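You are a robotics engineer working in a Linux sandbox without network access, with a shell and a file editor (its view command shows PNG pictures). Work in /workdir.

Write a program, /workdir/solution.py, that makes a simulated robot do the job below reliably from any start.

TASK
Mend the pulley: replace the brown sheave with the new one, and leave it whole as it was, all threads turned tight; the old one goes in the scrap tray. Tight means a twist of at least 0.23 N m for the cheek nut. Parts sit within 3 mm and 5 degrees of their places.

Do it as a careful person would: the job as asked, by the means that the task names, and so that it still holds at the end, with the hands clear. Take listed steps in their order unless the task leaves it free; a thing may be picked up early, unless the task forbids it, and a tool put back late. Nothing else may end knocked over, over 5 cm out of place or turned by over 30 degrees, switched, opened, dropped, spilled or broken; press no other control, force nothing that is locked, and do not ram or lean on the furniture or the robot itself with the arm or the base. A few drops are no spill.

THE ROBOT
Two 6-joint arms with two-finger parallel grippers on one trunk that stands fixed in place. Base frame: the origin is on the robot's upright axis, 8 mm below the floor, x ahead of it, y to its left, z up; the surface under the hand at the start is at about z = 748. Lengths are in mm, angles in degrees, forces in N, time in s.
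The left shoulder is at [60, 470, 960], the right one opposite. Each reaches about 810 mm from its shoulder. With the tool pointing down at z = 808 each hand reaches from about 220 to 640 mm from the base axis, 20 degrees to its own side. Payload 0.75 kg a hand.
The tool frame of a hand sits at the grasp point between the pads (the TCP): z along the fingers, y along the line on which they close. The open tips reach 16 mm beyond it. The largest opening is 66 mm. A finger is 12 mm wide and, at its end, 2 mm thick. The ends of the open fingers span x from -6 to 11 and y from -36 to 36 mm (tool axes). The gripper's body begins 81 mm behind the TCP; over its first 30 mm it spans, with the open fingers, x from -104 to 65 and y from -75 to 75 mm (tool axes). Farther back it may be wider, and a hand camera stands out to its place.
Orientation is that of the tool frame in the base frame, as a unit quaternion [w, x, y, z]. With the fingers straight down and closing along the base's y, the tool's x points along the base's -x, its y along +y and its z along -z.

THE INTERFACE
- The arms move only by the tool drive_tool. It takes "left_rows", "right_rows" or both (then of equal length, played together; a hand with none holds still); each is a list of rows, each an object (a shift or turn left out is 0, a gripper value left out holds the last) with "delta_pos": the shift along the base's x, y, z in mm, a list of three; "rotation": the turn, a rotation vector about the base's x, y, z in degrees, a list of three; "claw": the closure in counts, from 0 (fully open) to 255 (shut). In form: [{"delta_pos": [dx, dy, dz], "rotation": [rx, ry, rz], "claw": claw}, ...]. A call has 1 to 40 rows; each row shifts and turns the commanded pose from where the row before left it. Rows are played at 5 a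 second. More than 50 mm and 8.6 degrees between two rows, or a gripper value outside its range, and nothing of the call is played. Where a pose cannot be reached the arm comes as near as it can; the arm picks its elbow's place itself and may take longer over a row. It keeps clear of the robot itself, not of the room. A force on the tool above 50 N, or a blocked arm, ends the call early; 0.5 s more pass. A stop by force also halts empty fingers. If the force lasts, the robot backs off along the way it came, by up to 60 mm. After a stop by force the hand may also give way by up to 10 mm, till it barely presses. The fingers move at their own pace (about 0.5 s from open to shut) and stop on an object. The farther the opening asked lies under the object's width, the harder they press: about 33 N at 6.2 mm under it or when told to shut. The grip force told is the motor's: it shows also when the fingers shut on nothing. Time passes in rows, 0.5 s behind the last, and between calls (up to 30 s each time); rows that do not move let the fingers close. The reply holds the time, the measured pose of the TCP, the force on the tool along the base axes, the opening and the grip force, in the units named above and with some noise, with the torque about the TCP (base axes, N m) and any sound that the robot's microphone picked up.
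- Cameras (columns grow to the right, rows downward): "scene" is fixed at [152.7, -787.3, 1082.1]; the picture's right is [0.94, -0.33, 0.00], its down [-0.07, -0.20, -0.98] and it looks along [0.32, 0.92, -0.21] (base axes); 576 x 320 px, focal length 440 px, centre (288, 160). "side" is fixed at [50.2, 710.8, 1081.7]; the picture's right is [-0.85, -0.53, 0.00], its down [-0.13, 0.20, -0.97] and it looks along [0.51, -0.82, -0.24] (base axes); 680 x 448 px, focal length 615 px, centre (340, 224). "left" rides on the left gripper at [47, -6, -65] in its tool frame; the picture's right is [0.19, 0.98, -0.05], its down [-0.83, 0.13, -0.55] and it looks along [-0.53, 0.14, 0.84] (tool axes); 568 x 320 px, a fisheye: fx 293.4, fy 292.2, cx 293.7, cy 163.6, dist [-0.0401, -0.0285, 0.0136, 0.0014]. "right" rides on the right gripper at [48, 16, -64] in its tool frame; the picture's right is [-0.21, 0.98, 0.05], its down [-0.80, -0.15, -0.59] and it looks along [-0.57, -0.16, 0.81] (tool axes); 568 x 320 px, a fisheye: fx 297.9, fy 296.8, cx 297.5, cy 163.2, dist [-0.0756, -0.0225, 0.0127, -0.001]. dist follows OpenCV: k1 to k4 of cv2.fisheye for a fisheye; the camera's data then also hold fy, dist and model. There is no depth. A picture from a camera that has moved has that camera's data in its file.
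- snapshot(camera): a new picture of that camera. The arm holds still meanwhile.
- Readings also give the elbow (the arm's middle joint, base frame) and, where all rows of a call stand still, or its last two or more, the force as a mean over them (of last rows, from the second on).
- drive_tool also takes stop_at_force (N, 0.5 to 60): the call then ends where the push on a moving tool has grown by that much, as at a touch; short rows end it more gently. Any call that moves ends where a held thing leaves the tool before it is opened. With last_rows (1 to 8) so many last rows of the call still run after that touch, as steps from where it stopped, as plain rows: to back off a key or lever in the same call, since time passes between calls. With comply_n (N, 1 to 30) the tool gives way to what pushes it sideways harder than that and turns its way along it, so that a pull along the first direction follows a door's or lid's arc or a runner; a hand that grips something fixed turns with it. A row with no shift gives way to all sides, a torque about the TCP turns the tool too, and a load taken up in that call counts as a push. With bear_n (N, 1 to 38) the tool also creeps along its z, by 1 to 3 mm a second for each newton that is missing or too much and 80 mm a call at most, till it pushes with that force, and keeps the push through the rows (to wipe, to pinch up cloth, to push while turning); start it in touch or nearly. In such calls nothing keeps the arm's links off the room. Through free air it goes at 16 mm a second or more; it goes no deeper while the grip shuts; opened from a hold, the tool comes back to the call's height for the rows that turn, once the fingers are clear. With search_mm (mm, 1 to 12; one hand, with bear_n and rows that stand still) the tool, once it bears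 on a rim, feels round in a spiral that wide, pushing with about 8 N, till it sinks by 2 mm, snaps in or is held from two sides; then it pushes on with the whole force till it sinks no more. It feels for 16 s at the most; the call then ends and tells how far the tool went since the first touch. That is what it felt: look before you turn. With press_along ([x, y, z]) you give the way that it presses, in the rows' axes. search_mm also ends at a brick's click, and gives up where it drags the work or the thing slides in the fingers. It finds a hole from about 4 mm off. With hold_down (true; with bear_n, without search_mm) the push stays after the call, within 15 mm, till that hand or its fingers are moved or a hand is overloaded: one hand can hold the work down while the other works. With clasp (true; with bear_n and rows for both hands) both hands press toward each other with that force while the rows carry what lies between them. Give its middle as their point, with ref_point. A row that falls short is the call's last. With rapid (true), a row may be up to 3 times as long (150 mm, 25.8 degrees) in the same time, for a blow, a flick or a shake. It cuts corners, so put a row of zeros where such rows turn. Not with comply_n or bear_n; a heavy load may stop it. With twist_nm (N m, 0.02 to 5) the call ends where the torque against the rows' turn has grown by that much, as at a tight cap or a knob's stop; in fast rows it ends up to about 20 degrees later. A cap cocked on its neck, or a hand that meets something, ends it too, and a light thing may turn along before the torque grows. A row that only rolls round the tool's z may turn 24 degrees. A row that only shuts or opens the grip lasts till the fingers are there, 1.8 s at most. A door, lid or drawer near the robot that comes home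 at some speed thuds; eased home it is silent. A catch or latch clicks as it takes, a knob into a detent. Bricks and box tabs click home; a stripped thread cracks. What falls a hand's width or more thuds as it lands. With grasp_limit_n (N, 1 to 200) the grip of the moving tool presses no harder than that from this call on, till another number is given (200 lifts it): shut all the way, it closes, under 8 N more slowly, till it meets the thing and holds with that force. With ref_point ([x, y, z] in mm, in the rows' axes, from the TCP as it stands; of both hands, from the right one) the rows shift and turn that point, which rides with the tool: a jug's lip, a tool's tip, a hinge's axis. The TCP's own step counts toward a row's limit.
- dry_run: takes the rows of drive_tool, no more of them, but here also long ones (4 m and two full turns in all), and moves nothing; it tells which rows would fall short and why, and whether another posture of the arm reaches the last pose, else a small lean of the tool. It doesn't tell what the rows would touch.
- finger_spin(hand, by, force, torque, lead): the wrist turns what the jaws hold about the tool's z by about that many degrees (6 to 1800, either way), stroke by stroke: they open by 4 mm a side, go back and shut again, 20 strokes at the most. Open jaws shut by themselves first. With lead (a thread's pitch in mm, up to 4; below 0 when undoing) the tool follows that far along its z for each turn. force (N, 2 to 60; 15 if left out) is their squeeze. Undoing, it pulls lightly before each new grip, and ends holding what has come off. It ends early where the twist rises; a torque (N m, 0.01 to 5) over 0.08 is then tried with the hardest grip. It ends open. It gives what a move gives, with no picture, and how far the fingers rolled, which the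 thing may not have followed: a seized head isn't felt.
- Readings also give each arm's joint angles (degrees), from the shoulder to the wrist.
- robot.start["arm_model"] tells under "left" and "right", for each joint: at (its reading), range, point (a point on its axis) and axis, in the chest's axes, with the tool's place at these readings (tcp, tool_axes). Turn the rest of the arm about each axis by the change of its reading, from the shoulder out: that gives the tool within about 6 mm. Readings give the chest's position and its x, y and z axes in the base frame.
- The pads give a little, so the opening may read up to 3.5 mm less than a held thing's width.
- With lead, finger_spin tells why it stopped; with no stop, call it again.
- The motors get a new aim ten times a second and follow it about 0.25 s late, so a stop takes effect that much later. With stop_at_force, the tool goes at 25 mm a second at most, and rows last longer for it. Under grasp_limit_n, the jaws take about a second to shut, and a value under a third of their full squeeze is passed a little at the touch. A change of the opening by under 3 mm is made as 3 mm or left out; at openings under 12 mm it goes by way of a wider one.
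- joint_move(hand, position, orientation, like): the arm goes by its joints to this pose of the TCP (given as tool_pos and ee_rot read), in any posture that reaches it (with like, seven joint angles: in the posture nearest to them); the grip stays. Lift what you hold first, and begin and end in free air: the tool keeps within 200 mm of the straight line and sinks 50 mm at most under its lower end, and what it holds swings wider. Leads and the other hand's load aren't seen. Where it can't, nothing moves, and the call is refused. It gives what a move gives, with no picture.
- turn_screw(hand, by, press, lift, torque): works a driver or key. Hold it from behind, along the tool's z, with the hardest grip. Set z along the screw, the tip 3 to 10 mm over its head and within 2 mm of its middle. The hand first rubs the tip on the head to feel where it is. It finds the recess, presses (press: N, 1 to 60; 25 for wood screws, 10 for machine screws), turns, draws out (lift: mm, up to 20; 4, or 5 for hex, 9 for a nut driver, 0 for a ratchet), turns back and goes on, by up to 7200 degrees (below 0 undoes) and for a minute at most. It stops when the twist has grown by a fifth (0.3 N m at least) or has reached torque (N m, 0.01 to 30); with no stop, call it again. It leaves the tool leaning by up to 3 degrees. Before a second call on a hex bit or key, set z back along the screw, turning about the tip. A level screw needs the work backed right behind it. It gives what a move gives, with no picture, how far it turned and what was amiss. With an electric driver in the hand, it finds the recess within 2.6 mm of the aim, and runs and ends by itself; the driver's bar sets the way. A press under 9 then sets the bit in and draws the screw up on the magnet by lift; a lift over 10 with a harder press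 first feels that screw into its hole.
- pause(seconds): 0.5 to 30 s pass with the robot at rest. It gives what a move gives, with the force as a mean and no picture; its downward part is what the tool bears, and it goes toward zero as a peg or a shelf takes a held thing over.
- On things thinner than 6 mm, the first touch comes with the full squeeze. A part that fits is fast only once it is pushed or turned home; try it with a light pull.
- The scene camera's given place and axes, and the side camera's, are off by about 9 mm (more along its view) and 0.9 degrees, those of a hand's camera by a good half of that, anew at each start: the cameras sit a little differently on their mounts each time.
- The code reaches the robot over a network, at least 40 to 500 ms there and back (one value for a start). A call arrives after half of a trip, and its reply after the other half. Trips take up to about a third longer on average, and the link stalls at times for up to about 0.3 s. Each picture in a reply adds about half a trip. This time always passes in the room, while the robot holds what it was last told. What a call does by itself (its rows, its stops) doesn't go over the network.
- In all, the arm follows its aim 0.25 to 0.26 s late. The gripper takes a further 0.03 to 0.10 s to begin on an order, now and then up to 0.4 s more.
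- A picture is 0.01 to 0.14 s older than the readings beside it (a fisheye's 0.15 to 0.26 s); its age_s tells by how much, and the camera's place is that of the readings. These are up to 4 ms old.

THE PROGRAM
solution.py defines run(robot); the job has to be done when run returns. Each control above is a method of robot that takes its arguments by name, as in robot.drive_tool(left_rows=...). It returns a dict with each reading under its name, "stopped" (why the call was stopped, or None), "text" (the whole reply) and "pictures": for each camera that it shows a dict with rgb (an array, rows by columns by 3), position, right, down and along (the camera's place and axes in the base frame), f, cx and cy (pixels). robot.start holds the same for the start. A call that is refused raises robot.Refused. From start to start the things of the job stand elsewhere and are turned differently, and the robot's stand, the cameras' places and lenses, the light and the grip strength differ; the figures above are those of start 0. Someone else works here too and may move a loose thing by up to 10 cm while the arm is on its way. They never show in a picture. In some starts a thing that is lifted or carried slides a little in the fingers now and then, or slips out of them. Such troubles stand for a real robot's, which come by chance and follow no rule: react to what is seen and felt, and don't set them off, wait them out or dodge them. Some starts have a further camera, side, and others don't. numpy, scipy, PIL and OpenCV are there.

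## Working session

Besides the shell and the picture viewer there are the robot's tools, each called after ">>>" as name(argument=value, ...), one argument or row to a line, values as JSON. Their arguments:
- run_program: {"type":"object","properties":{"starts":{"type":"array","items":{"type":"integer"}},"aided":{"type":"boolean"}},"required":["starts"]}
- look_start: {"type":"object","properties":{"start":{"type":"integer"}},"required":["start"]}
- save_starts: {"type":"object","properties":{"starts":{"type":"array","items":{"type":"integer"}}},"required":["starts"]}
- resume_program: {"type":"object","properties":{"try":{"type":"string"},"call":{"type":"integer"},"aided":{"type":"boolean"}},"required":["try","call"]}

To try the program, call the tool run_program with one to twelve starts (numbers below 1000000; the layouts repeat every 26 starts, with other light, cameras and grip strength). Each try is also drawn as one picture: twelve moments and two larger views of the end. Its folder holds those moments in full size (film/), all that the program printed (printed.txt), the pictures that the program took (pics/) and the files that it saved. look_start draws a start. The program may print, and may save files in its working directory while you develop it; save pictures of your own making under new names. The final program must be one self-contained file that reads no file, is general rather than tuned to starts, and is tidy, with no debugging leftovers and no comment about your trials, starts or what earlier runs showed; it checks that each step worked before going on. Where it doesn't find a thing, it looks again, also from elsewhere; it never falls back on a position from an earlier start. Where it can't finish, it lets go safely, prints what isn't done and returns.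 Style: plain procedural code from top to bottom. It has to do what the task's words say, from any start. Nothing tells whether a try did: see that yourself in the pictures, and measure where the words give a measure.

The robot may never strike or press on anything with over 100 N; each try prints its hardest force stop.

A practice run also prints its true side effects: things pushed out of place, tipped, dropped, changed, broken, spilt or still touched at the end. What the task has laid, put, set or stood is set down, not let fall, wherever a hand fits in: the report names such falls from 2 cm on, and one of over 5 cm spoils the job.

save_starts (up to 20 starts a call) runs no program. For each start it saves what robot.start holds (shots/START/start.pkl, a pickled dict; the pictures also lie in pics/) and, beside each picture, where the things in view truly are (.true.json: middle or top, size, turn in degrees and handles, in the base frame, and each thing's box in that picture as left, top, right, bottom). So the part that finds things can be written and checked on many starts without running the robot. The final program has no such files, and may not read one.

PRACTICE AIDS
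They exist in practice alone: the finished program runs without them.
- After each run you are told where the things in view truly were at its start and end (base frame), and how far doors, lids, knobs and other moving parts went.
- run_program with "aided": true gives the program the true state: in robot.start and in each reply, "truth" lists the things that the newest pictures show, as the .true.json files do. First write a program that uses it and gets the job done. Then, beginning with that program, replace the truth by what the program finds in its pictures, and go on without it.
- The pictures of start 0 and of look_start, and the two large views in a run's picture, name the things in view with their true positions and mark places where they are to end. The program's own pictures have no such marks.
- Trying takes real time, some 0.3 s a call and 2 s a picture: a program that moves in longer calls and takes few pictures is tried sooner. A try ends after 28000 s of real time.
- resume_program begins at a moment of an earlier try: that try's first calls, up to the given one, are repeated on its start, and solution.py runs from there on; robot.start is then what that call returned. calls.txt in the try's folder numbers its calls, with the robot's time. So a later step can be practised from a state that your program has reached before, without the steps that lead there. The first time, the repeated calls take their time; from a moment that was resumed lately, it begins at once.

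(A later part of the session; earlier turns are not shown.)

```bash
cd /workdir && cat src/b_see.py
```

```text
# ---------------------------------------------------------------- the hand cameras

def make_view(hand, picture):
    """A hand camera's picture together with the joint readings at which it was taken."""
    arm = ARMS[hand]
    axes = Rotation.from_matrix(np.array([picture[k] for k in ("right", "down", "along")]).T).as_matrix()
    if "bracket" not in arm:
        pos, rot, _ = forward(hand, arm["q"])
        arm["bracket"] = rot.T @ (picture["position"] - pos), rot.T @ axes
    rot = axes @ arm["bracket"][1].T
    q = inverse(hand, picture["position"] - rot @ arm["bracket"][0], rot, arm["q"])
    image = cv2.GaussianBlur(np.asarray(picture["rgb"], np.float32), (0, 0), 0.7)
    view = dict(picture, hand=hand, q=q, image=image, opening=arm["opening"])
    mask_fingers(view)
    return view


def look(hand):
    return make_view(hand, W["robot"].snapshot(camera=hand)["pictures"][hand])


def mount(hand):
    """Calibrated place and axes of the camera in the tool frame."""
    arm = ARMS[hand]
    return arm["bracket"][0] + arm["skew"][:3], turn(arm["skew"][3:]) @ arm["bracket"][1]


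def tool_in(view):
    return forward(view["hand"], view["q"] + ARMS[view["hand"]]["zero"])[:2]


def camera(view):
    pos, rot = tool_in(view)
    place, axes = mount(view["hand"])
    return pos + rot @ place, rot @ axes


def project(view, points, eye):
    """Pixels of points, seen by the fisheye with the place and axes eye."""
    x, y, z = np.moveaxis((points - eye[0]) @ eye[1], -1, 0)
    radius = np.hypot(x, y) + 1e-9
    angle = np.minimum(np.arctan2(radius, z), 1.4)
    scale = angle * np.polyval([*view["dist"][::-1], 1], angle ** 2) / radius
    return np.stack([view["cx"] + view["f"] * scale * x, view["cy"] + view["fy"] * scale * y], -1)


def sample(image, pixels):
    flat = np.asarray(pixels, np.float32).reshape(-1, pixels.shape[-2], 2)
    values = cv2.remap(image, flat, None, cv2.INTER_LINEAR, borderMode=cv2.BORDER_REPLICATE)
    return values.reshape(pixels.shape[:-1] + image.shape[2:])


def cover(view, pixels):
    """Mark the hull of these pixels as hidden."""
    hull = cv2.convexHull(np.round(pixels).astype(np.int32))
    cv2.fillConvexPoly(view["open"], hull, 0)
    cv2.polylines(view["open"], [hull], True, 0, 6)


def behind(view, *solids):
    """A copy of a view without what these solids, each given by its corners, hide."""
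    view = dict(view, open=view["open"].copy())
    eye = camera(view)
    for corners in solids:
        corners = corners[unit(corners - eye[0]) @ eye[1][:, 2] > 0.3]
        if len(corners):
            cover(view, project(view, corners, eye))
    return view


def mask_fingers(view):
    rows, columns = np.indices(view["image"].shape[:2])
    view["open"] = (np.hypot(columns - view["cx"], rows - view["cy"]) < 0.93 * view["f"]).astype(np.float32)
    cv2.rectangle(view["open"], (0, 0), view["open"].shape[::-1], 0, 6)
    for side in (-1, 1):
        slices = np.array([[[x, side * (view["opening"] / 2 + y), z] for x in xs for y in ys]
                           for z, xs, ys in FINGER])
        for a, b in zip(slices, slices[1:]):
            cover(view, project(view, np.linspace(a, b, 5).reshape(-1, 3), mount(view["hand"])))


# ---------------------------------------------------------------- outlines and their fit

def polygon(corners, z, step=2.5, drop=0.0):
    """Edge points of an anticlockwise polygon: place, tangent, outward normal, depth of the wall."""
    edges = []
    for a, b in zip(corners, np.roll(corners, -1, 0)):
        count = max(round(length(b - a) / step), 1)
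        dx, dy = unit(b - a)
        edges += [[*(a + (b - a) * (k + 0.5) / count), z, dx, dy, 0, dy, -dx, 0, drop] for k in range(count)]
    return np.array(edges)


def ring(radius, count, first=0.0):
    return radius * np.array([heading(first + 360 * k / count) for k in range(count)])


def drum(top, radius, height):
    return top + np.vstack([ring(radius, 16), ring(radius, 16) - height * UP])


def circle(radius, z, count, x=0.0):
    return polygon(ring(radius / np.cos(np.pi / count), count)[:, :2] + [x, 0], z, step=100)


def cheek_outline(z):
    corners = np.vstack([ring(33, 20), ring(18, 20) + [SPAN, 0, 0]])[:, :2].astype(np.float32)
    return polygon(cv2.convexHull(corners)[:, 0].astype(float), z, 3, 1.5)


def finger_outline(opening):
    edges = []
    for side in (-1, 1):
        for a, b, count, out in FINGER_EDGES:
            a, b = (np.array([a, b]) + [0, opening / 2, 0]) * [1, side, 1]
            edges += [[*p, *unit(b - a), *out, 0] for p in np.linspace(a, b, count + 2)[1:-1]]
    return np.array(edges)


def tint_of(colours, tint):
    return np.log(colours + 16) @ np.float32(tint)


def edge_lines(view, eye, outline, pos, rot):
    """Pixels of an outline, with the directions along it and outward across it."""
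    points = outline[:, :3] + 0.1 * np.array([0 * outline[:, :3], outline[:, 3:6], outline[:, 6:9]])
    pixels, ahead, out = project(view, pos + points @ rot.T, eye)
    along = unit(ahead - pixels)
    across = along[:, ::-1] * [-1, 1]
    return pixels, along, across * np.sign(np.sum(across * (out - pixels), 1))[:, None]


def find_edges(view, eye, outline, pos, rot, reach, tint=None):
    """Look across each edge point of an outline for the picture's edge, up to reach pixels away."""
    facing = np.sum(outline[:, 6:9] * unit((eye[0] - pos) @ rot - outline[:, :3]), 1)
    own = outline[:, :3] - np.outer(outline[:, 9] * (facing > 0), UP)
    pixels, along, across = edge_lines(view, eye, np.c_[own, outline[:, 3:]], pos, rot)
    steps = np.arange(-reach - 3, reach + 3.1, 0.25)
    grid = pixels[:, None] + across[:, None] * steps[:, None]
    profile = sum(sample(view["image"], grid + k * along[:, None]) for k in (-1, 0, 1)) / 3
    slope = 4 * gaussian_filter1d(profile, 2, axis=1, order=1)[:, 11:-11]
    if tint is None:
        strength = length(slope) / np.sqrt(3)
    else:
        shade = tint_of(profile, tint)
        strength = -(slope @ np.float32(tint)) * (shade[:, :-22] - shade[:, 22:] > 0.1)
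    left, middle, right = strength[:, :-2], strength[:, 1:-1], strength[:, 2:]
    steps = steps[12:-12]
    peaks = (middle > left) & (middle >= right) & (middle > 1.5) & (left > 0) & (right > 0)
    best = np.argmax(peaks * np.sqrt(abs(middle)) * np.exp(-(steps / reach) ** 2 / 2), 1)
    pick = np.arange(len(best)), best
    offset = steps[best] + (left[pick] - right[pick]) / (left + right - 2 * middle - 1e-6)[pick] / 8
    seen = sample(view["open"], pixels) > 0.5
    good = peaks[pick] & seen
    return {"own": own[good], "pixels": (pixels + across * offset[:, None])[good], "across": across[good],
            "noise": np.where((facing > 0.05) & (outline[:, 9] > 0), 1.2, 0.4)[good], "seen": int(seen.sum())}


def edge_misses(view, eye, edges, pos, rot):
    pixels = project(view, pos + edges["own"] @ rot.T, eye)
    return np.sum((pixels - edges["pixels"]) * edges["across"], 1) / edges["noise"]


def solve(misses, start, slack, width, rounds=3):
    """Robust least squares for parameters that lie within about slack of zero."""
    x, slack = np.array(start, float), np.asarray(slack, float)
    for _ in range(rounds):
        now = misses(x)
        jac = np.array([(misses(x + 1e-3 * e) - now) / 1e-3 for e in np.eye(len(x))])
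        weighted = jac / (1 + (now / width) ** 2) ** 2 / 4
        x -= np.linalg.solve(weighted @ jac.T + np.diag(slack ** -2), weighted @ now + x / slack ** 2)
    return x


def fit(views, outline, pos, rot, slack, tint=None, reach=8):
    """Fit an outline to the views; slack tells how freely it shifts and turns in its own axes.

    Returns its pose, the share of its points in view, the share of those that lie on an edge, and a score.
    """
    eyes = [camera(view) for view in views]
    x = np.zeros(6)

    def pose(x):
        return pos + rot @ x[:3], rot @ turn(x[3:])

    def misses(x):
        place, axes = pose(x)
        return np.concatenate([edge_misses(*each, place, axes) for each in zip(views, eyes, found)])

    for width in np.geomspace(reach, 2, 6):
        found = [find_edges(v, eye, outline, *pose(x), round(width), tint) for v, eye in zip(views, eyes)]
        x = solve(misses, x, slack, 1.5 * width)
    seen = sum(edges["seen"] for edges in found)
    match = np.sum(abs(misses(x)) < 2) / (seen + 3)
    seen /= len(outline) * len(views)
    return {"pos": pose(x)[0], "rot": pose(x)[1], "match": match, "seen": seen, "score": match * seen ** 0.5}


def plan_view(view, centre, radius, cell):
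    """The picture as seen from above on the level plane through centre: places, colours, visibility."""
    steps = np.arange(-radius, radius + cell / 2, cell)
    places = centre + np.stack(np.meshgrid(steps, steps, [0]), -1)[:, :, 0]
    eye = camera(view)
    pixels = project(view, places, eye)
    return places, sample(view["image"], pixels), sample(view["open"], pixels) * (unit(eye[0] - places)[..., 2] > 0.5)


def candidates(views, outline, centre, radius, yaws, tint=None, count=5):
    """The level poses near centre, and at its height, where an outline matches the views best."""
    extent = length(outline[:, :2]).max()
    cell = float(np.clip(extent / 25, 0.6, 2.0))
    half = int(extent / cell) + 2
    field, seen = 0, 0
    for view in views:
        places, colours, visible = plan_view(view, centre, radius + extent, cell)
        shade = np.log(colours + 16) if tint is None else tint_of(colours, tint)
        shade = cv2.GaussianBlur(shade, (0, 0), 0.8)
        slope = np.gradient(shade, axis=1) + 1j * np.gradient(shade, axis=0)
        if tint is None:
            slope = np.sum(slope ** 2, -1)
        field = field + visible * slope / (abs(slope) + (0.003 if tint is None else 0.05))
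        seen = seen + visible
    scores = []
    for yaw in yaws:
        points, normals = outline[:, :3] @ turn([0, 0, -yaw]), outline[:, 6:9] @ turn([0, 0, -yaw])
        normals = normals[:, 0] + 1j * normals[:, 1]
        kernel = np.zeros((2 * half + 1, 2 * half + 1), np.complex64)
        cells = np.round(points[:, 1::-1] / cell).astype(int) + half
        np.add.at(kernel, tuple(cells.T), normals ** 2 if tint is None else -normals)
        real, imaginary, weight = (cv2.filter2D(np.float32(a), -1, np.float32(k), borderType=cv2.BORDER_CONSTANT)
                                   for a, k in ((field.real, kernel.real), (field.imag, kernel.imag), (seen, abs(kernel))))
        scores.append((real + imaginary) / (weight + 0.3 * len(outline)))
    best, which = np.max(scores, 0), np.argmax(scores, 0)
    best[length(places - centre) > radius] = -1
    found = []
    for _ in range(count):
        spot = np.unravel_index(best.argmax(), best.shape)
        if best[spot] > 0.1:
            found.append((places[spot], turn([0, 0, yaws[which[spot]]])))
        best[length(places - places[spot]) < extent / 5] = -1
    return found


def search(view, outline, centres, radius, yaws, slack, tint=None, count=3):
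    """Fitted poses of an outline round each of these centres, the best first."""
    found = [fit([view], outline, pos, rot, slack, tint)
             for centre in centres for pos, rot in candidates([view], outline, centre, radius, yaws, tint, count)]
    return sorted(found, key=lambda guess: -guess["score"])


def mean_tint(view, points, tint):
    pixels = project(view, points, camera(view))
    seen = sample(view["open"], pixels) > 0.5
    return np.median(tint_of(sample(view["image"], pixels)[seen], tint)) if seen.any() else 0.0


# An outline has its origin in the part's top face; the pulley's is that of its upper cheek, on the sheaves' post.
CHEEK = cheek_outline(0)
LOWER_CHEEK = cheek_outline(-53)
RIB = polygon(np.array([[57.6, -8], [57.6, 8], [22.4, 8], [22.4, -8]]), 11, 2.5)
POSTS = np.vstack([circle(radius, z, count, x) for x in (0, SPAN) for radius, z, count in ((4.2, 12, 10), (8, -4, 14))])
HEXAGON = polygon(ring(9.8, 6)[:, :2], 0, 1.6)
TRAY = polygon(np.array([[59.0, -49], [59, 49], [-59, 49], [-59, -49]]), 0, 4, 14)
# A part counts as seen from a match of "least" on. Feet are circles (x, radius) that cover it.
# The fingertips go deeper by depth than the grip point, at any yaw that is a multiple of the period.
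KINDS = {
    "nut": {"outline": np.vstack([HEXAGON, circle(5.15, 0, 14)]), "yaws": range(0, 60, 10), "least": 0.72,
            "feet": [(0, 10)], "height": 8,
            "grip": (0, 0, -4), "depth": 3.0, "width": 17, "open": 28, "period": 60},
    "cheek": {"outline": np.vstack([CHEEK, RIB, circle(5.5, 0, 14), circle(5.5, 0, 14, SPAN)]),
              "yaws": range(0, 360, 5), "least": 0.55, "feet": [(0, 33), (40, 26), (80, 18)], "height": 4,
              "grip": (40, 0, 5.5), "depth": 4.3, "width": 16, "open": 32, "period": 180},
    "sheave": {"outline": np.vstack([circle(28, -2.3, 56), circle(11, 0, 20)]), "yaws": [0], "least": 0.52,
               "feet": [(0, 28)], "height": 20,
               "grip": (0, 0, -10), "depth": 8.5, "width": 56, "open": 66, "period": 15},
    "divider": {"outline": np.vstack([circle(28, -2.5, 56), circle(9, 0, 18)]), "yaws": [0], "least": 0.62,
                "feet": [(0, 28)], "height": 8,
                "grip": (0, 0, -4), "depth": 2.1, "width": 56, "open": 66, "period": 15}}
# The lifting eye swivels round its post; its outline is the middle line of its round bar.
EYE = {"outline": circle(18.5, -28, 36, 44), "bar": 4.5, "grip": (44, 0, -28), "depth": 7.0, "open": 66, "period": 180}
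# The jig, posts, studs and lifting eye as blocks: middle of the top, half sizes, corner radius, height.
FRAME = [((49.5, 0, -58), (107.5, 60), 0, 24), ((0, 0, -4), (0, 0), 8, 49), ((0, 0, 12), (0, 0), 5, 16),
         ((SPAN, 0, -4), (0, 0), 13, 49), ((SPAN, 0, 12), (0, 0), 5, 16), ((SPAN + 44, 0, -24), (0, 0), 23, 10)]
TRAY_BLOCKS = [((x, y, z), (60 - abs(x), 50 - abs(y)), 0, 30 + z)
               for x, y, z in ((58, 0, 0), (-58, 0, 0), (0, 48, 0), (0, -48, 0), (0, 0, -26))]
BOARD = 9.0  # thickness of the parts boards
```

```bash
cd /workdir && cat src/c_cal.py src/d_parts.py
```

```text
# ---------------------------------------------------------------- calibration

def place_camera(views):
    """Find roughly where the camera sits on its bracket from the outline of the fingers."""
    hand = views[0]["hand"]
    steps = np.arange(-11, 11.1)
    place, axes = ARMS[hand]["bracket"]
    shifts = np.stack(np.meshgrid(steps, steps, 2 * steps), -1).reshape(-1, 1, 3) @ axes.T
    score = 0
    for view in views:
        outline = finger_outline(view["opening"])
        shade = np.log(cv2.GaussianBlur(view["image"], (0, 0), 1.0) + 16)
        across = 4 * edge_lines(view, (place, axes), outline, np.zeros(3), np.eye(3))[2]
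        pixels = project(view, outline[:, :3], (place + shifts, axes))
        step = sample(shade, pixels + across) - sample(shade, pixels - across)
        score = score + (np.minimum(length(step), 0.4) + np.clip(step[..., 0] - step[..., 2], -0.2, 0.2)).sum(1)
    ARMS[hand]["skew"] = np.r_[shifts[score.argmax(), 0], 0, 0, 0]


def adjust(views, guesses):
    """Fit the arms' zero errors, their cameras' seats and the pulley's pose to views of the whole pulley."""
    whole = [dict(view, open=np.ones_like(view["open"])) for view in views]
    origin = np.median([guess["pos"] for guess in guesses], 0)
    yaw = bearing(sum(guess["rot"][:, 0] for guess in guesses))
    cheeks = [find_edges(v, camera(v), CHEEK, g["pos"], g["rot"], 2, YELLOW) for v, g in zip(views, guesses)]
    x = np.concatenate([np.r_[arm["zero"], arm["skew"]] for arm in ARMS.values()] + [np.zeros(4)])
    slack = ([0.5, 0.3, 0.4] + [2] * 3 + [5] * 3 + [0.4] * 3) * 2 + [50] * 4

    def pose(x):
        for arm, own in zip(ARMS.values(), x[:24].reshape(2, 2, 6)):
            arm["zero"], arm["skew"] = own
        return origin + x[24:27], turn([0, 0, yaw + x[27]])

    def misses(x):
        pos, rot = pose(x)
        return np.concatenate(
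            [edge_misses(v, camera(v), e, pos, rot) for v, e in zip(views + views, cheeks)]
            + [edge_misses(v, mount(v["hand"]), e, np.zeros(3), np.eye(3)) for v, e in zip(views, fingers)])

    for reach, widths in ((7, (150, 50, 20, 8)), (5, (8, 5)), (3, (4, 3)), (2, (2.5,))):
        fingers = [find_edges(v, mount(v["hand"]), finger_outline(v["opening"]), np.zeros(3), np.eye(3), reach)
                   for v in whole]
        for width in widths:
            x = solve(misses, x, slack, width)
        pos, rot = pose(x)
        for view in views:
            mask_fingers(view)
        solids = pos + CHEEK[:, :3] @ rot.T, drum(pos, 28, 53), drum(pos + SPAN * rot[:, 0], 14, 53)
        cheeks = [find_edges(v, camera(v), CHEEK, pos, rot, reach // 2 + 1, BRIGHT) for v in views]
        cheeks += [find_edges(behind(v, *solids), camera(v), LOWER_CHEEK, pos, rot, reach // 2 + 1, YELLOW) for v in views]
    return pos, rot


def viewpoint(hand, target, distance, swing=0.0, tilt=(0.0, 0.0)):
    """A tool pose that shows the target above the fingers, leaning outward as far as the reach demands."""
    out = outward(hand, target)
    for lean in range(0, 50, 2):
        rot = turn(tilt[1] * heading(out) - (lean + tilt[0]) * heading(out + 90)) @ grip_axes(out + swing)
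        pos, sight = target - 8 * rot[:, 0], rot @ [-0.36, 0, 1]
        pos = pos - sight * max(distance, (W["clear"] - pos[2]) / max(-sight[2], 0.4))
        if stretch(hand, pos, rot) < REACH:
            break
    return pos, rot


def peer(hand, target, distance, swing=0.0, tilt=(0.0, 0.0), opening=66.0):
    """Take a picture of a place from about that distance."""
    travel(hand, *viewpoint(hand, target, distance, swing, tilt), W["clear"], opening)
    return look(hand)


def withdraw(hand):
    """Take a hand up and out to its own side."""
    pos = ARMS[hand]["point"][1] + [270, 0, 50]
    pos[1] = 0.7 * pos[1] + (W["pulley"][0][1] - 40 if "pulley" in W else 0)
    if length(tool(hand)[0] - pos) > 30:
        travel(hand, pos, grip_axes(outward(hand, pos)), W["clear"] + 20)


def take_turn(hand):
    withdraw(other_hand(hand))


def cheek_in(view, centre, radius, yaws, rises):
    """The pose of the upper cheek in one view, or None."""
    found = search(view, CHEEK, centre + np.outer(rises, UP), radius, yaws, [20, 20, 15, 3, 3, 10], BRIGHT)
    return next((guess for guess in found if guess["score"] > 0.6 and guess["rot"][2, 2] > np.cos(11 * RAD)), None)


def view_pulley(hand, guess):
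    """Look at the pulley from several sides; returns the views that show it, each with its pose."""
    take_turn(hand)
    views, seen = [], []
    for k, (distance, swing, tilt, opening) in enumerate(CALIBRATION_VIEWS):
        views.append(peer(hand, guess["pos"] + 32 * guess["rot"][:, 0], distance, swing, tilt, opening))
        found = cheek_in(views[-1], guess["pos"], 60, bearing(guess["rot"][:, 0]) + np.arange(-8, 9, 4), (-12, 0, 12))
        if found:
            seen.append((views[-1], found))
            guess = dict(found, pos=np.median([g["pos"] for _, g in seen], 0))
            W["clear"] = guess["pos"][2] + 70
        note('view', hand, k, found and (found["score"], found["pos"].round()))  #dev
        if len(seen) < (k + 1) // 2:
            return []
    place_camera(views)
    shift = ARMS[hand]["skew"][:3]
    return [(view, fit([view], CHEEK, g["pos"] + tool_in(view)[1] @ shift, g["rot"], [9] * 3 + [2] * 3, BRIGHT, 4))
            for view, g in seen]


def calibrate():
    """Find the pulley, then calibrate both arms on it."""
    start = W["robot"].start
    views = [make_view(hand, start["pictures"][hand]) for hand in ARMS]
    middle = np.array([430, 0, BENCH + 82])
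    for x, y in ((470, 70), (430, 170), (520, 110), (350, 60)):
        W["clear"] = middle[2] + 120
        for hand, side in (("left", 1), ("right", -1)):
            take_turn(hand)
            views.append(peer(hand, np.array([x, side * y, middle[2]]), 170, 25 * side))
        found = [cheek_in(view, middle, 300, np.arange(0, 360, 6), (-36, -24, -12, 0, 12, 24)) for view in views]
        for guess in sorted(filter(None, found), key=lambda guess: -guess["score"])[:2]:
            note('guess', guess["score"], guess["pos"])  #dev
            W["clear"] = middle[2] + 120
            near = nearest_hand(guess["pos"] + SPAN / 2 * guess["rot"][:, 0])
            first = view_pulley(near, guess)
            second = first and view_pulley(other_hand(near), max((g for _, g in first), key=lambda g: g["score"]))
            if second:
                views, guesses = map(list, zip(*first, *second))
                pos, rot = adjust(views, guesses)
                check = fit(views, CHEEK, pos, rot, [0.01] * 6, BRIGHT, 2)
                note('calibrated', len(views), check["match"], pos, bearing(rot[:, 0]), *[np.r_[a["zero"], a["skew"]].round(1) for a in ARMS.values()])  #dev
                if check["match"] > 0.6:
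                    W.update(pulley=(pos, rot), table=pos[2] - 82, clear=pos[2] + 55, views=views)
                    return True
            for arm in ARMS.values():
                arm.update(zero=np.zeros(6), skew=np.zeros(6))
        views = []
    return False
# ---------------------------------------------------------------- finding the parts

def add_part(name, kind, x, z):
    """A part is on the "pulley", on the "bench", in the "tray", in the "hand" or "lost"."""
    W["parts"].append(dict(KINDS[kind], name=name, kind=kind, seat=np.array([x, 0.0, z]), where="pulley"))
    W["parts"][-1]["pose"] = seat_of(W["parts"][-1])
    return W["parts"][-1]


def seat_of(part):
    pos, rot = W["pulley"]
    return pos + rot @ part["seat"], rot


def pose_of(part):
    return seat_of(part) if part["where"] == "pulley" else part["pose"]


def placed(blocks, pos, rot):
    return [(pos + rot @ top, rot, *sizes) for top, *sizes in blocks]


def blocks_of(part, pose):
    return placed([((x, 0, 0), (0, 0), radius, part["height"]) for x, radius in part["feet"]], *pose)


def obstacles(skip=None):
    blocks = placed(FRAME, *W["pulley"]) + (placed(TRAY_BLOCKS, *W["tray"]) if "tray" in W else [])
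    for part in W["parts"]:
        if part is not skip and part["where"] not in ("hand", "lost"):
            blocks += blocks_of(part, pose_of(part))
    return blocks


def gap(block, points):
    """How far points lie to the side of a block."""
    top, rot, half, radius, _ = block
    return length(np.maximum(abs((points - top)[..., :2] @ rot[:2, :2]) - half, 0)) - radius


def unhidden(view, height, skip=None, least=1):
    """A view without the round things, from the radius least on, that stand above a height."""
    return behind(view, *[drum(top, radius, min(depth, top[2] - height)) for top, _, _, radius, depth in obstacles(skip)
                          if radius >= least and top[2] > height + 3])


def see_pulley(view, radius):
    """Bring the pulley's pose up to date from a view; tells whether it was seen."""
    pos, rot = W["pulley"]
    closed = W["cheek"]["where"] == "pulley"
    outline, depth, tint = (CHEEK, 0, BRIGHT) if closed else (np.vstack([LOWER_CHEEK, POSTS]), 53, None)
    view = unhidden(view, pos[2] - depth, least=14)
    starts = [(pos - depth * UP, rot)]
    starts += candidates([view], CHEEK, starts[0][0], radius, bearing(rot[:, 0]) + np.arange(-32, 33, 4), tint)
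    best = max((fit([view], outline, p + depth * UP, r, [8, 8, 0.3, 0.01, 0.01, 4], tint, 6) for p, r in starts),
               key=lambda guess: guess["score"])
    note('pulley', view["hand"], best["match"], best["seen"], best["pos"] - pos, turn_of(best["rot"] @ rot.T)[2])  #dev
    if best["match"] < 0.55 or best["seen"] < 0.25:
        return False
    W["pulley"] = np.r_[best["pos"][:2], pos[2]], turn([0, 0, bearing(best["rot"][:, 0])])
    return True


def check_pulley(hand):
    """Look where the pulley is now; returns the view that shows it."""
    take_turn(hand)
    for distance, swing, radius in ((100, 0, 30), (190, 0, 130), (190, 70, 130), (190, -70, 130)):
        pos, rot = W["pulley"]
        target = pos + rot @ [32, 0, 0 if W["cheek"]["where"] == "pulley" else -35]
        swing += wrap(bearing(rot[:, 1]) - outward(hand, target), 180)
        view = peer(hand, target, distance, swing)
        if see_pulley(view, radius):
            return view
    raise RuntimeError("the pulley is no longer to be seen in its jig")


def see_tray(view, centre, radius):
    """The best fit of the scrap tray in a view, or None."""
    centres = [np.r_[centre[:2], W["table"] + 29 + level] for level in (BOARD, 0)]
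    for guess in search(view, TRAY, centres, radius, range(0, 180, 6), [20, 20, 0.3, 0.01, 0.01, 10], RED, 4):
        inside, outside = (mean_tint(view, guess["pos"] + TRAY[:, :3] @ guess["rot"].T * k, RED) for k in (0.7, 1.4))
        if guess["score"] > 0.48 and inside > outside + 0.2:
            return guess
    return None


def is_other(part, guess):
    """Whether a pose belongs to another part than this one."""
    return any(length(guess["pos"] - pose_of(other)[0]) < 7 for other in W["parts"]
               if other is not part and other["where"] not in ("hand", "lost"))


def sightings(view, part, centre, radius, levels):
    """Likely poses of a loose part that lies about so high above the bench, the best first."""
    found = []
    for z in W["table"] + part["height"] + np.array(levels):
        found += search(unhidden(view, z, part), part["outline"], [np.r_[centre[:2], z]], radius, part["yaws"],
                        [10, 10, 4, 3, 3, 10])
    found = [guess for guess in found if guess["match"] > part["least"] and guess["seen"] > 0.4 and not is_other(part, guess)]
    return sorted(found, key=lambda guess: -guess["score"])


def see_part(view, part, radius):
    """Bring a loose part's pose up to date from a view; tells whether it was seen.

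    The part is taken to lie flat on the nearest surface unless a free pose fits clearly better.
    """
    pos, rot = part["pose"]
    view, outline = unhidden(view, pos[2], part), part["outline"]
    starts = [(pos, rot)] + [(pos, turn(tilt) @ rot) for tilt in ring(12, 4)]
    starts += candidates([view], outline, pos, radius, part["yaws"], count=3)
    best = max((fit([view], outline, *start, [10, 10, 4, 3, 3, 10]) for start in starts), key=lambda guess: guess["score"])
    floors = [W["table"], W["table"] + BOARD] + [block[0][2] for block in obstacles(part) if gap(block, best["pos"]) < 0]
    drop = min(np.array(floors) + part["height"] - best["pos"][2], key=abs)
    _free = best  #dev
    if abs(drop) < 5:
        sight = best["pos"] - camera(view)[0]
        flat = fit([view], outline, best["pos"] + drop * sight / sight[2], turn([0, 0, bearing(best["rot"][:, 0])]),
                   [5, 5, 0.5, 0.01, 0.01, 5], reach=5)
        best = flat if flat["match"] > max(best["match"] - 0.15, part["least"]) else best
    note('part', part["name"], view["hand"], radius, best["match"], best["seen"], (best["pos"] - pos).round(1), best["rot"][:2, 2].round(2), _free["match"], drop)  #dev
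    if best["match"] < part["least"] or best["seen"] < 0.4 or is_other(part, best):
        return False
    part["pose"] = best["pos"], best["rot"]
    return True


def check_part(hand, part, radius, swings=(-40, 40, 0)):
    """Look for a loose part near its last pose, from several sides if need be."""
    pos, rot = part["pose"]
    return any(see_part(peer(hand, pos + rot @ part["grip"], 90, swing), part, radius) for swing in swings)


def lookouts(near):
    """Places on the bench to look at, with the hand to do it, the nearest first."""
    grid = [np.array([x, y, W["table"]]) for x in (320, 440, 560) for y in range(-450, 451, 150)]
    places = [np.r_[near[:2], W["table"]]] * 2 + sorted(grid, key=lambda place: length(place - near))
    return [(nearest_hand(place), place, (-50, 50)[k % 2]) for k, place in enumerate(places)]


def on_post(part):
    """Look whether a sheave, the divider or the cheek is at its seat."""
    hand = nearest_hand(seat_of(part)[0])
    take_turn(hand)
    slack = [3, 3, 3, 0.3, 0.3, 2] if part["kind"] == "cheek" else [0.7, 0.7, 3, 0.3, 0.3, 0.01]
    for swing in (0, 70, -70):
        pos, rot = seat_of(part)
        view = peer(hand, pos + 25 * rot[:, 0], 100, swing + wrap(bearing(rot[:, 1]) - outward(hand, pos), 180))
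        see_pulley(view, 10)
        pos, rot = seat_of(part)
        view = unhidden(view, pos[2], part)
        guess = max((fit([view], part["outline"], pos + z * UP, rot, slack, reach=5) for z in (0, -8, 8)),
                    key=lambda guess: guess["score"])
        note('seated', part["name"], guess["match"], guess["seen"], (guess["pos"] - pos).round(1))  #dev
        if guess["match"] > 0.5 and abs(guess["pos"][2] - pos[2]) < 3:
            return True
    return False


def brownness(sheave):
    """How brown the topmost sheave on the post is."""
    view = check_pulley(nearest_hand(seat_of(sheave)[0]))
    top = seat_of(sheave)[0]
    note('brown', mean_tint(unhidden(view, top[2]), top + ring(20, 24), BROWN))  #dev
    return mean_tint(unhidden(view, top[2]), top + ring(20, 24), BROWN)


def lies_in(part):
    """Whether a loose part lies in the tray or on the bench."""
    pos, rot = W["tray"]
    return "tray" if all(abs((part["pose"][0] - pos) @ rot)[:2] < (38, 28)) and part["pose"][0][2] < pos[2] + 5 else "bench"


def hunt(part):
    """Look all over the bench for a part, beginning where it was last."""
    for hand, place, swing in lookouts(part["pose"][0]):
        take_turn(hand)
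        view = peer(hand, place, 190, swing)
        found = sightings(view, part, place, 170, (0, BOARD, 24)) + sightings(view, part, W["pulley"][0], 130, (40, 55, 70, 82))
        tried = []
        for guess in sorted(found, key=lambda guess: -guess["score"]):
            near = nearest_hand(guess["pos"])
            if len(tried) > 1 or range_of(near, guess["pos"]) > RANGE + 60 or any(length(guess["pos"] - t) < 25 for t in tried):
                continue
            note('hunt', part["name"], guess["score"], guess["pos"])  #dev
            tried.append(guess["pos"])
            part["pose"] = guess["pos"], guess["rot"]
            take_turn(near)
            if check_part(near, part, 12, (-40, -100)) and check_part(near, part, 6, (40, 100)):
                part["where"] = lies_in(part)
                return
    raise RuntimeError(f"the {part['name']} was not found")


def find_tray():
    """Look where the scrap tray is now, beginning where it was last; returns the view that shows it."""
    for hand, place, swing in lookouts(W.get("tray", W["pulley"])[0]):
        take_turn(hand)
        view = peer(hand, place, 200, swing)
        guess = see_tray(view, place, 200)
        note('tray', guess and (guess["score"], guess["pos"].round(), bearing(guess["rot"][:, 0])))  #dev
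        if guess:
            W["tray"] = guess["pos"], guess["rot"]
            return view
    raise RuntimeError("the scrap tray was not found")


def map_bench(views):
    """A map of how much clutter the views show at each place of the bench."""
    pos, rot = W["pulley"]
    pulley = np.vstack([drum(pos + 12 * UP, 33, 69), drum(pos + rot @ [SPAN, 0, 12], 18, 69)])
    edges, wood, weights = 0.003, 0, 0.01
    for view in views:
        view = behind(view, pulley, drum(pos + rot @ [SPAN + 44, 0, -22], 26, 14))
        places, colours, visible = plan_view(view, np.r_[pos[:2], W["table"] + 5], 400, 2)
        weight = cv2.erode(np.float32(visible), np.ones((5, 5))) * (300 / length(camera(view)[0] - places)) ** 4
        shade = cv2.GaussianBlur(np.log(colours + 16), (0, 0), 1.0)
        edges = edges + weight * np.minimum(length(np.concatenate(np.gradient(shade, axis=(0, 1)), -1)), 0.3)
        wood = wood + weight * tint_of(colours, BROWN)
        weights = weights + weight
    wood = wood / weights
    W["places"] = places
    bare = wood > 0.45 * np.median(wood[weights > 0.1])
    W["clutter"] = np.float32(np.where(bare, np.maximum(edges / weights - 0.03, 0), 0.3))


def free_spot(part, hands):
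    """A clear pose on the bench for a part, within reach of these hands and away from the spots kept for others."""
    pos, rot = seat_of(part)
    places = W["places"]
    blocks = obstacles(part)
    blocks += [block for p in W["parts"] if p is not part and "spot" in p for block in blocks_of(p, p["spot"])]
    cost = length(places - pos) / 40 + np.maximum(places[..., 0] - pos[0] - 20, 0) / 8
    for hand in hands:
        far = range_of(hand, places + rot @ part["grip"])
        cost += np.maximum(far - 500, 0) / 15 + np.maximum(far - RANGE + 25, 0) + np.maximum(320 - far, 0) / 3
    clutter = 0
    for x, radius in part["feet"]:
        centres = places + x * rot[:, 0]
        near = 0
        for margin, weight in ((0, 300), (8, 100), (24, 20)):
            disc = cv2.getStructuringElement(cv2.MORPH_ELLIPSE, (radius + margin + 1,) * 2)
            near = near + weight * sample(cv2.dilate(W["clutter"], disc), (centres - places[0, 0])[..., :2] / 2)
        room = np.min([gap(block, centres) for block in blocks], 0) - radius
        clutter = np.maximum(clutter, near + np.maximum(22 - room, 0) ** 2 / 5)
    spot = places[np.unravel_index(np.argmin(cost + clutter), cost.shape)]
    note('spot', part["name"], spot, (cost + clutter).min())  #dev
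    return np.r_[spot[:2], W["table"] + part["height"]], rot


def survey(new):
    """Look over the bench for the new sheave, the scrap tray and free room."""
    pos, rot = W["pulley"]
    middle = np.r_[(pos + 32 * rot[:, 0])[:2], W["table"]]
    views = []
    for hand, side in (("left", 1), ("right", -1)):
        take_turn(hand)
        views += [peer(hand, middle + [x, side * y, 0], 220, side * swing)
                  for x, y, swing in ((-120, 50, -50), (-70, 240, 10), (60, 280, 10))]
    map_bench(W.pop("views") + views)
    trays = list(filter(None, (see_tray(view, middle, 400) for view in views)))
    if trays:
        best = max(trays, key=lambda guess: guess["score"])
        W["tray"] = best["pos"], best["rot"]
    else:
        find_tray()
    found = [guess for view in views for guess in sightings(view, new, middle, 400, (0, BOARD))
             if range_of(nearest_hand(guess["pos"]), guess["pos"]) < RANGE and guess["score"] > 0.7]
    if found:
        best = max(found, key=lambda guess: guess["score"])
        new.update(pose=(best["pos"], best["rot"]), where="bench")
    else:
        new["pose"] = middle, rot
        hunt(new)
```

```bash
cd /workdir && cat src/e_hands.py
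```

```text
# ---------------------------------------------------------------- taking and putting

def hand_points(hand, opening):
    """Points on the fingers, the gripper's body and the camera, in the tool frame."""
    slices = np.array([[[x, side * (opening / 2 + y), z] for side in (-1, 1) for x in np.linspace(*xs, 3)
                        for y in np.linspace(*ys, 3)] for z, xs, ys in FINGER])
    body = np.meshgrid(np.linspace(-104, 65, 12), np.linspace(-75, 75, 11), -81)
    housing = np.stack(np.meshgrid(*[(-20, 0, 20)] * 2, (-20, 8)), -1) + mount(hand)[0]
    return np.vstack([a.reshape(-1, 3) for a in (np.linspace(slices[:-1], slices[1:], 4), np.stack(body, -1), housing)])


def pose_cost(hand, pos, axes, points, blocks):
    """How awkward a tool pose is: by reach, by the wrist's roll and by what the hand comes near."""
    roll = abs(wrap(bearing(-axes[:, 0]) - outward(hand, pos)))
    cost = max(stretch(hand, pos, axes) - REACH, 0) + roll / 25 + max(roll - 150, 0) * 5
    points = pos + points @ axes.T
    for block in blocks:
        cost += 3 * max(5 - np.maximum(gap(block, points), points[:, 2] - block[0][2]).min(), 0)
    return cost


def grip_place(part, pose, axes):
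    """Where the TCP has to be to grip a part in this pose with these tool axes."""
    pos, rot = pose
    lowest = (np.array([[-4.3, 0, 17], [5.5, 0, 17]]) @ axes.T @ rot[:, 2]).min()
    return pos + rot @ part["grip"] - axes @ [3, 0, (lowest + part["depth"]) / (axes[:, 2] @ rot[:, 2])]


def plan_grip(hand, part, source, goal):
    """Tool axes with which to grip a part so that both its present pose and its goal are handy."""
    points, blocks = hand_points(hand, part["open"]), obstacles(part)
    options = []
    for lean in range(0, 31, 3):
        grips = [grip_axes(yaw, lean) for yaw in range(0, 360, part["period"])]
        here, there = np.array([[pose_cost(hand, grip_place(part, pose, pose[1] @ grip), pose[1] @ grip, points, blocks)
                                 for grip in grips] for pose in (source, goal)])
        costs = here + (there if part["period"] == 180 else there.min()) + lean / 2
        options.append((costs.min(), source[1] @ grips[costs.argmin()]))
    return min(options, key=lambda option: option[0])[1]


def carry_pose(part, pos, rot):
    """The tool pose that gives the held part this pose."""
    axes = rot @ part["hold"][1].T
    return pos - axes @ part["hold"][0], axes


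def held_pose(part, pos, axes):
    return pos + axes @ part["hold"][0], axes @ part["hold"][1]


def holds(hand, part):
    return abs(ARMS[hand]["opening"] + 1 - part["width"]) < 3


def see_hold(hand, part):
    """Look how the part lies between the fingers; returns the view of what lies round it."""
    view = look(hand)
    place, axes = tool_in(view)
    pos, rot = held_pose(part, place, axes)
    pivot = pos + rot @ part["grip"]
    starts = [(pos + rot @ [x, 0, z], rot) for x in (0, -3, 3) for z in (0, -4, -8)]
    starts += [(pivot - tilted @ part["grip"] - z * UP, tilted)
               for tilted in (rot @ turn([0, tilt, 0]) for tilt in (-24, -12, 12, 24)) for z in (0, 6)]
    best = max((fit([view], part["outline"], *start, [4, 0.5, 2, 0.7, 3, 0.7]) for start in starts),
               key=lambda guess: guess["score"] - length(guess["pos"] - pos) / 60 - length(turn_of(guess["rot"] @ rot.T)) / 120)
    note('hold', part["name"], best["match"], best["seen"], (best["pos"] - pos) @ rot, turn_of(rot.T @ best["rot"]), ARMS[hand]["opening"])  #dev
    if best["match"] > 0.5:
        pos, rot = best["pos"], best["rot"]
        part["hold"] = (pos - place) @ axes, axes.T @ rot
    return behind(view, np.vstack([drum(top, radius, depth) for top, _, _, radius, depth in blocks_of(part, (pos, rot))]))


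def sink(hand, pos, axes, floor):
    """Go down toward pos in short steps until something bears the hand or it is floor above pos."""
    press = 0.0
    above = tool(hand)[0][2] - pos[2]
    while above > floor and press < 3:
        if play(hand, [posture(hand, pos + (above - 3) * UP, axes)], press=press):
            break
        gain, above = above - (tool(hand)[0][2] - pos[2]), tool(hand)[0][2] - pos[2]
        press = np.clip(press + (3 - gain) / 2.5, -1, 3 if gain < 0.7 else 2.5)
    note('  sink', (tool(hand)[0] - pos).round(1), press)  #dev
    return above


def thread_on(hand, part, pos, axes):
    """Lower a held part over its post, feeling round where it catches.

    A nut that rests on top of its stud is only a little too high, so it is felt round in any doubt.
    """
    above = sink(hand, pos, axes, -5)
    doubt = part["kind"] == "nut" and above > 0
    centre = pos
    for radius in (1.0, 1.8, 2.6, 3.5, 5.0, 2.0, 3.5):
        if above < 2.2 and (radius > 4 or not doubt) or not holds(hand, part):
            break
        play(hand, [posture(hand, centre + above * UP + radius * heading(a), axes) for a in range(0, 406, 45)], press=2)
        note('  wiggle', radius, (tool(hand)[0] - pos).round(1))  #dev
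        if tool(hand)[0][2] - pos[2] < above - 1.5:
            centre = np.r_[tool(hand)[0][:2], pos[2]]
            above, doubt = sink(hand, centre, axes, -5), False


def let_go(hand, part, where):
    pos, rot = held_pose(part, *tool(hand))
    part.update(pose=(pos, turn([0, 0, bearing(rot[:, 0])])), where=where)
    play(hand, [joints(hand), part["open"], None])


def take(hand, part, goal):
    """Pick a part up with a grip that also suits its goal; tells whether it is in the hand."""
    take_turn(hand)
    loose = part["where"] != "pulley"
    if loose and not check_part(hand, part, 25):
        part["where"] = "lost"
        return False
    source = part["pose"] if loose or part["kind"] == "nut" else seat_of(part)
    axes = plan_grip(hand, part, source, goal)
    hover = (part["depth"] - min(part["grip"][2], -6) + 12) * UP
    travel(hand, grip_place(part, source, axes) + hover + 12 * UP, axes, W["clear"], part["open"])
    if loose:
        move(hand, grip_place(part, source, axes) + hover, axes, 3.0, 12)
        if not see_part(look(hand), part, 10):
            return False
        source = part["pose"]
        if part["period"] > 15:
            axes = turn(-wrap(bearing(-axes[:, 0] @ source[1]), part["period"]) * source[1][:, 2]) @ axes
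    place = grip_place(part, source, axes)
    move(hand, place + hover, axes, 1.0, 12)
    move(hand, place + 4 * UP, axes, 2.0, 7)
    move(hand, place, axes, 0.7, 4)
    miss = tool(hand)[0] - place
    if length(miss[:2]) < 3 and -1.8 < miss[2] < min(part["depth"], 3.5):
        play(hand, [13.0 if part["kind"] == "nut" else SHUT, None])
    note('take', part["name"], hand, miss.round(1), ARMS[hand]["opening"], 'lean', np.arccos(-axes[2, 2]) / RAD, 'roll', ARMS[hand]["q"][5])  #dev
    if not holds(hand, part):
        play(hand, [part["open"]])
        return False
    place, axes = tool(hand)
    rot = source[1] @ turn([0, 0, wrap(bearing(-axes[:, 0] @ source[1]), 180)])
    offset = (source[0] + source[1] @ part["grip"] - place) @ axes * [1, 0, 1] - rot @ part["grip"] @ axes
    part.update(hold=(offset, axes.T @ rot), pose=source, where="hand", hand=hand)
    play(hand, line(hand, joints(hand), np.r_[place[:2], W["clear"]], axes, 15 if loose else 6))
    return True


def rests(hand, part, height, where):
    """Whether the held part has come down far enough to be let go."""
    lowest, highest = {"pulley": (-4, 2.4), "bench": (-6, 13), "tray": (-13, 13)}[where]
    felt = held_pose(part, *tool(hand))[0][2] - height
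    if where == "pulley" or not lowest < felt < highest:
        see_hold(hand, part)
    pos, rot = held_pose(part, *tool(hand))
    above = felt if abs(pos[2] - height - felt) < 2 else pos[2] - height
    note('put', part["name"], where, above, felt, np.arccos(rot[2, 2]) / RAD, W["reply"]["clock"])  #dev
    return lowest < above < highest and (where != "pulley" or rot[2, 2] > np.cos(9 * RAD))


def put(hand, part, goal, where):
    """Carry the held part to its goal and lower it; it is let go only if it rests at the right height."""
    pos, rot = goal
    points, blocks = hand_points(hand, part["open"]), obstacles()
    rot = min((turn([0, 0, yaw]) @ rot for yaw in range(0, 1 if part["kind"] == "cheek" else 360, 10)),
              key=lambda rot: pose_cost(hand, *carry_pose(part, pos, rot), points, blocks))
    entry = {"pulley": W["pulley"][0][2] + 12 + part["height"] - pos[2], "bench": 10, "tray": 26}[where]
    place, axes = carry_pose(part, pos, rot)
    if holds(hand, part):
        travel(hand, place + (entry + 16) * UP, axes, W["clear"])
    for _ in range(3 if where == "pulley" else 1):
        if not holds(hand, part):
            break
        view = see_hold(hand, part)
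        if where == "pulley" and part["kind"] == "nut" and see_pulley(view, 3):
            pos = goal_of(part, where, [hand])[0]
        place, axes = carry_pose(part, pos, rot)
        move(hand, place + (entry + 4) * UP, axes, 0.6 if where == "pulley" else 2.0, 6)
        if holds(hand, part) and where == "pulley":
            thread_on(hand, part, place, axes)
        elif holds(hand, part):
            sink(hand, place, axes, -14)
        if holds(hand, part) and rests(hand, part, pos[2], where):
            return let_go(hand, part, where)
        if holds(hand, part):
            move(hand, place + (entry + 16) * UP, axes, 4.0, 6)
    if not holds(hand, part):
        return let_go(hand, part, "lost")
    W["clutter"][length((W["places"] - pos)[..., :2]) < 25] = 0.3


def goal_of(part, where, hands):
    if where == "tray":
        return W["tray"][0] + (part["height"] - 26) * UP, W["tray"][1]
    if where == "pulley":
        pos, rot = seat_of(part)
        return pos + (THREAD * UP if part["kind"] == "nut" else 0), rot
    return part.pop("spot", None) or free_spot(part, hands)


def confirm(part):
    """Look whether a part is where it was let go, and search for it if it isn't."""
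    if part["where"] == "tray":
        see_part(find_tray(), part, 15)
        part["where"] = lies_in(part)
    elif part["where"] == "bench" and not check_part(part["hand"], part, 15):
        part["where"] = "lost"
    if part["where"] in ("pulley", "lost"):
        taken = any(p["where"] == "pulley" and all(p["seat"] == part["seat"]) for p in W["parts"] if p is not part)
        part["where"] = "pulley"
        if taken or not (see_nut if part["kind"] == "nut" else on_post)(part):
            part["where"] = "lost"
            hunt(part)


def lay_down(part):
    """Free the hand of a part that would not go to its place."""
    for _ in range(4):
        if part["where"] == "hand":
            put(part["hand"], part, free_spot(part, [part["hand"]]), "bench")
    if part["where"] == "hand":
        sink(part["hand"], *carry_pose(part, *free_spot(part, [part["hand"]])), -14)
        let_go(part["hand"], part, "lost")


def shift(part, aim):
    """Bring a part onto the pulley, onto the bench or into the tray, by way of the bench where one arm can't."""
    for _ in range(12):
        if part["where"] == "lost":
            confirm(part)
        if part["where"] == aim:
            return
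        here = pose_of(part)[0] + pose_of(part)[1] @ part["grip"]
        where, goal = aim, goal_of(part, aim, [nearest_hand(here)])
        there = goal[0] + goal[1] @ part["grip"]
        hand = nearest_hand(here, there)
        if range_of(hand, np.array([here, there])).max() > RANGE:
            hand, where, goal = nearest_hand(here), "bench", free_spot(part, list(ARMS))
        if "pulley" in (part["where"], where):
            check_pulley(hand)
        if where == "tray":
            find_tray()
        if where != "bench":
            goal = goal_of(part, where, [hand])
        if take(hand, part, goal):
            put(hand, part, goal, where)
            lay_down(part)
            confirm(part)
        elif part["where"] == "pulley":
            confirm(part)
    raise RuntimeError(f"the {part['name']} could not be brought to the {aim}")
```

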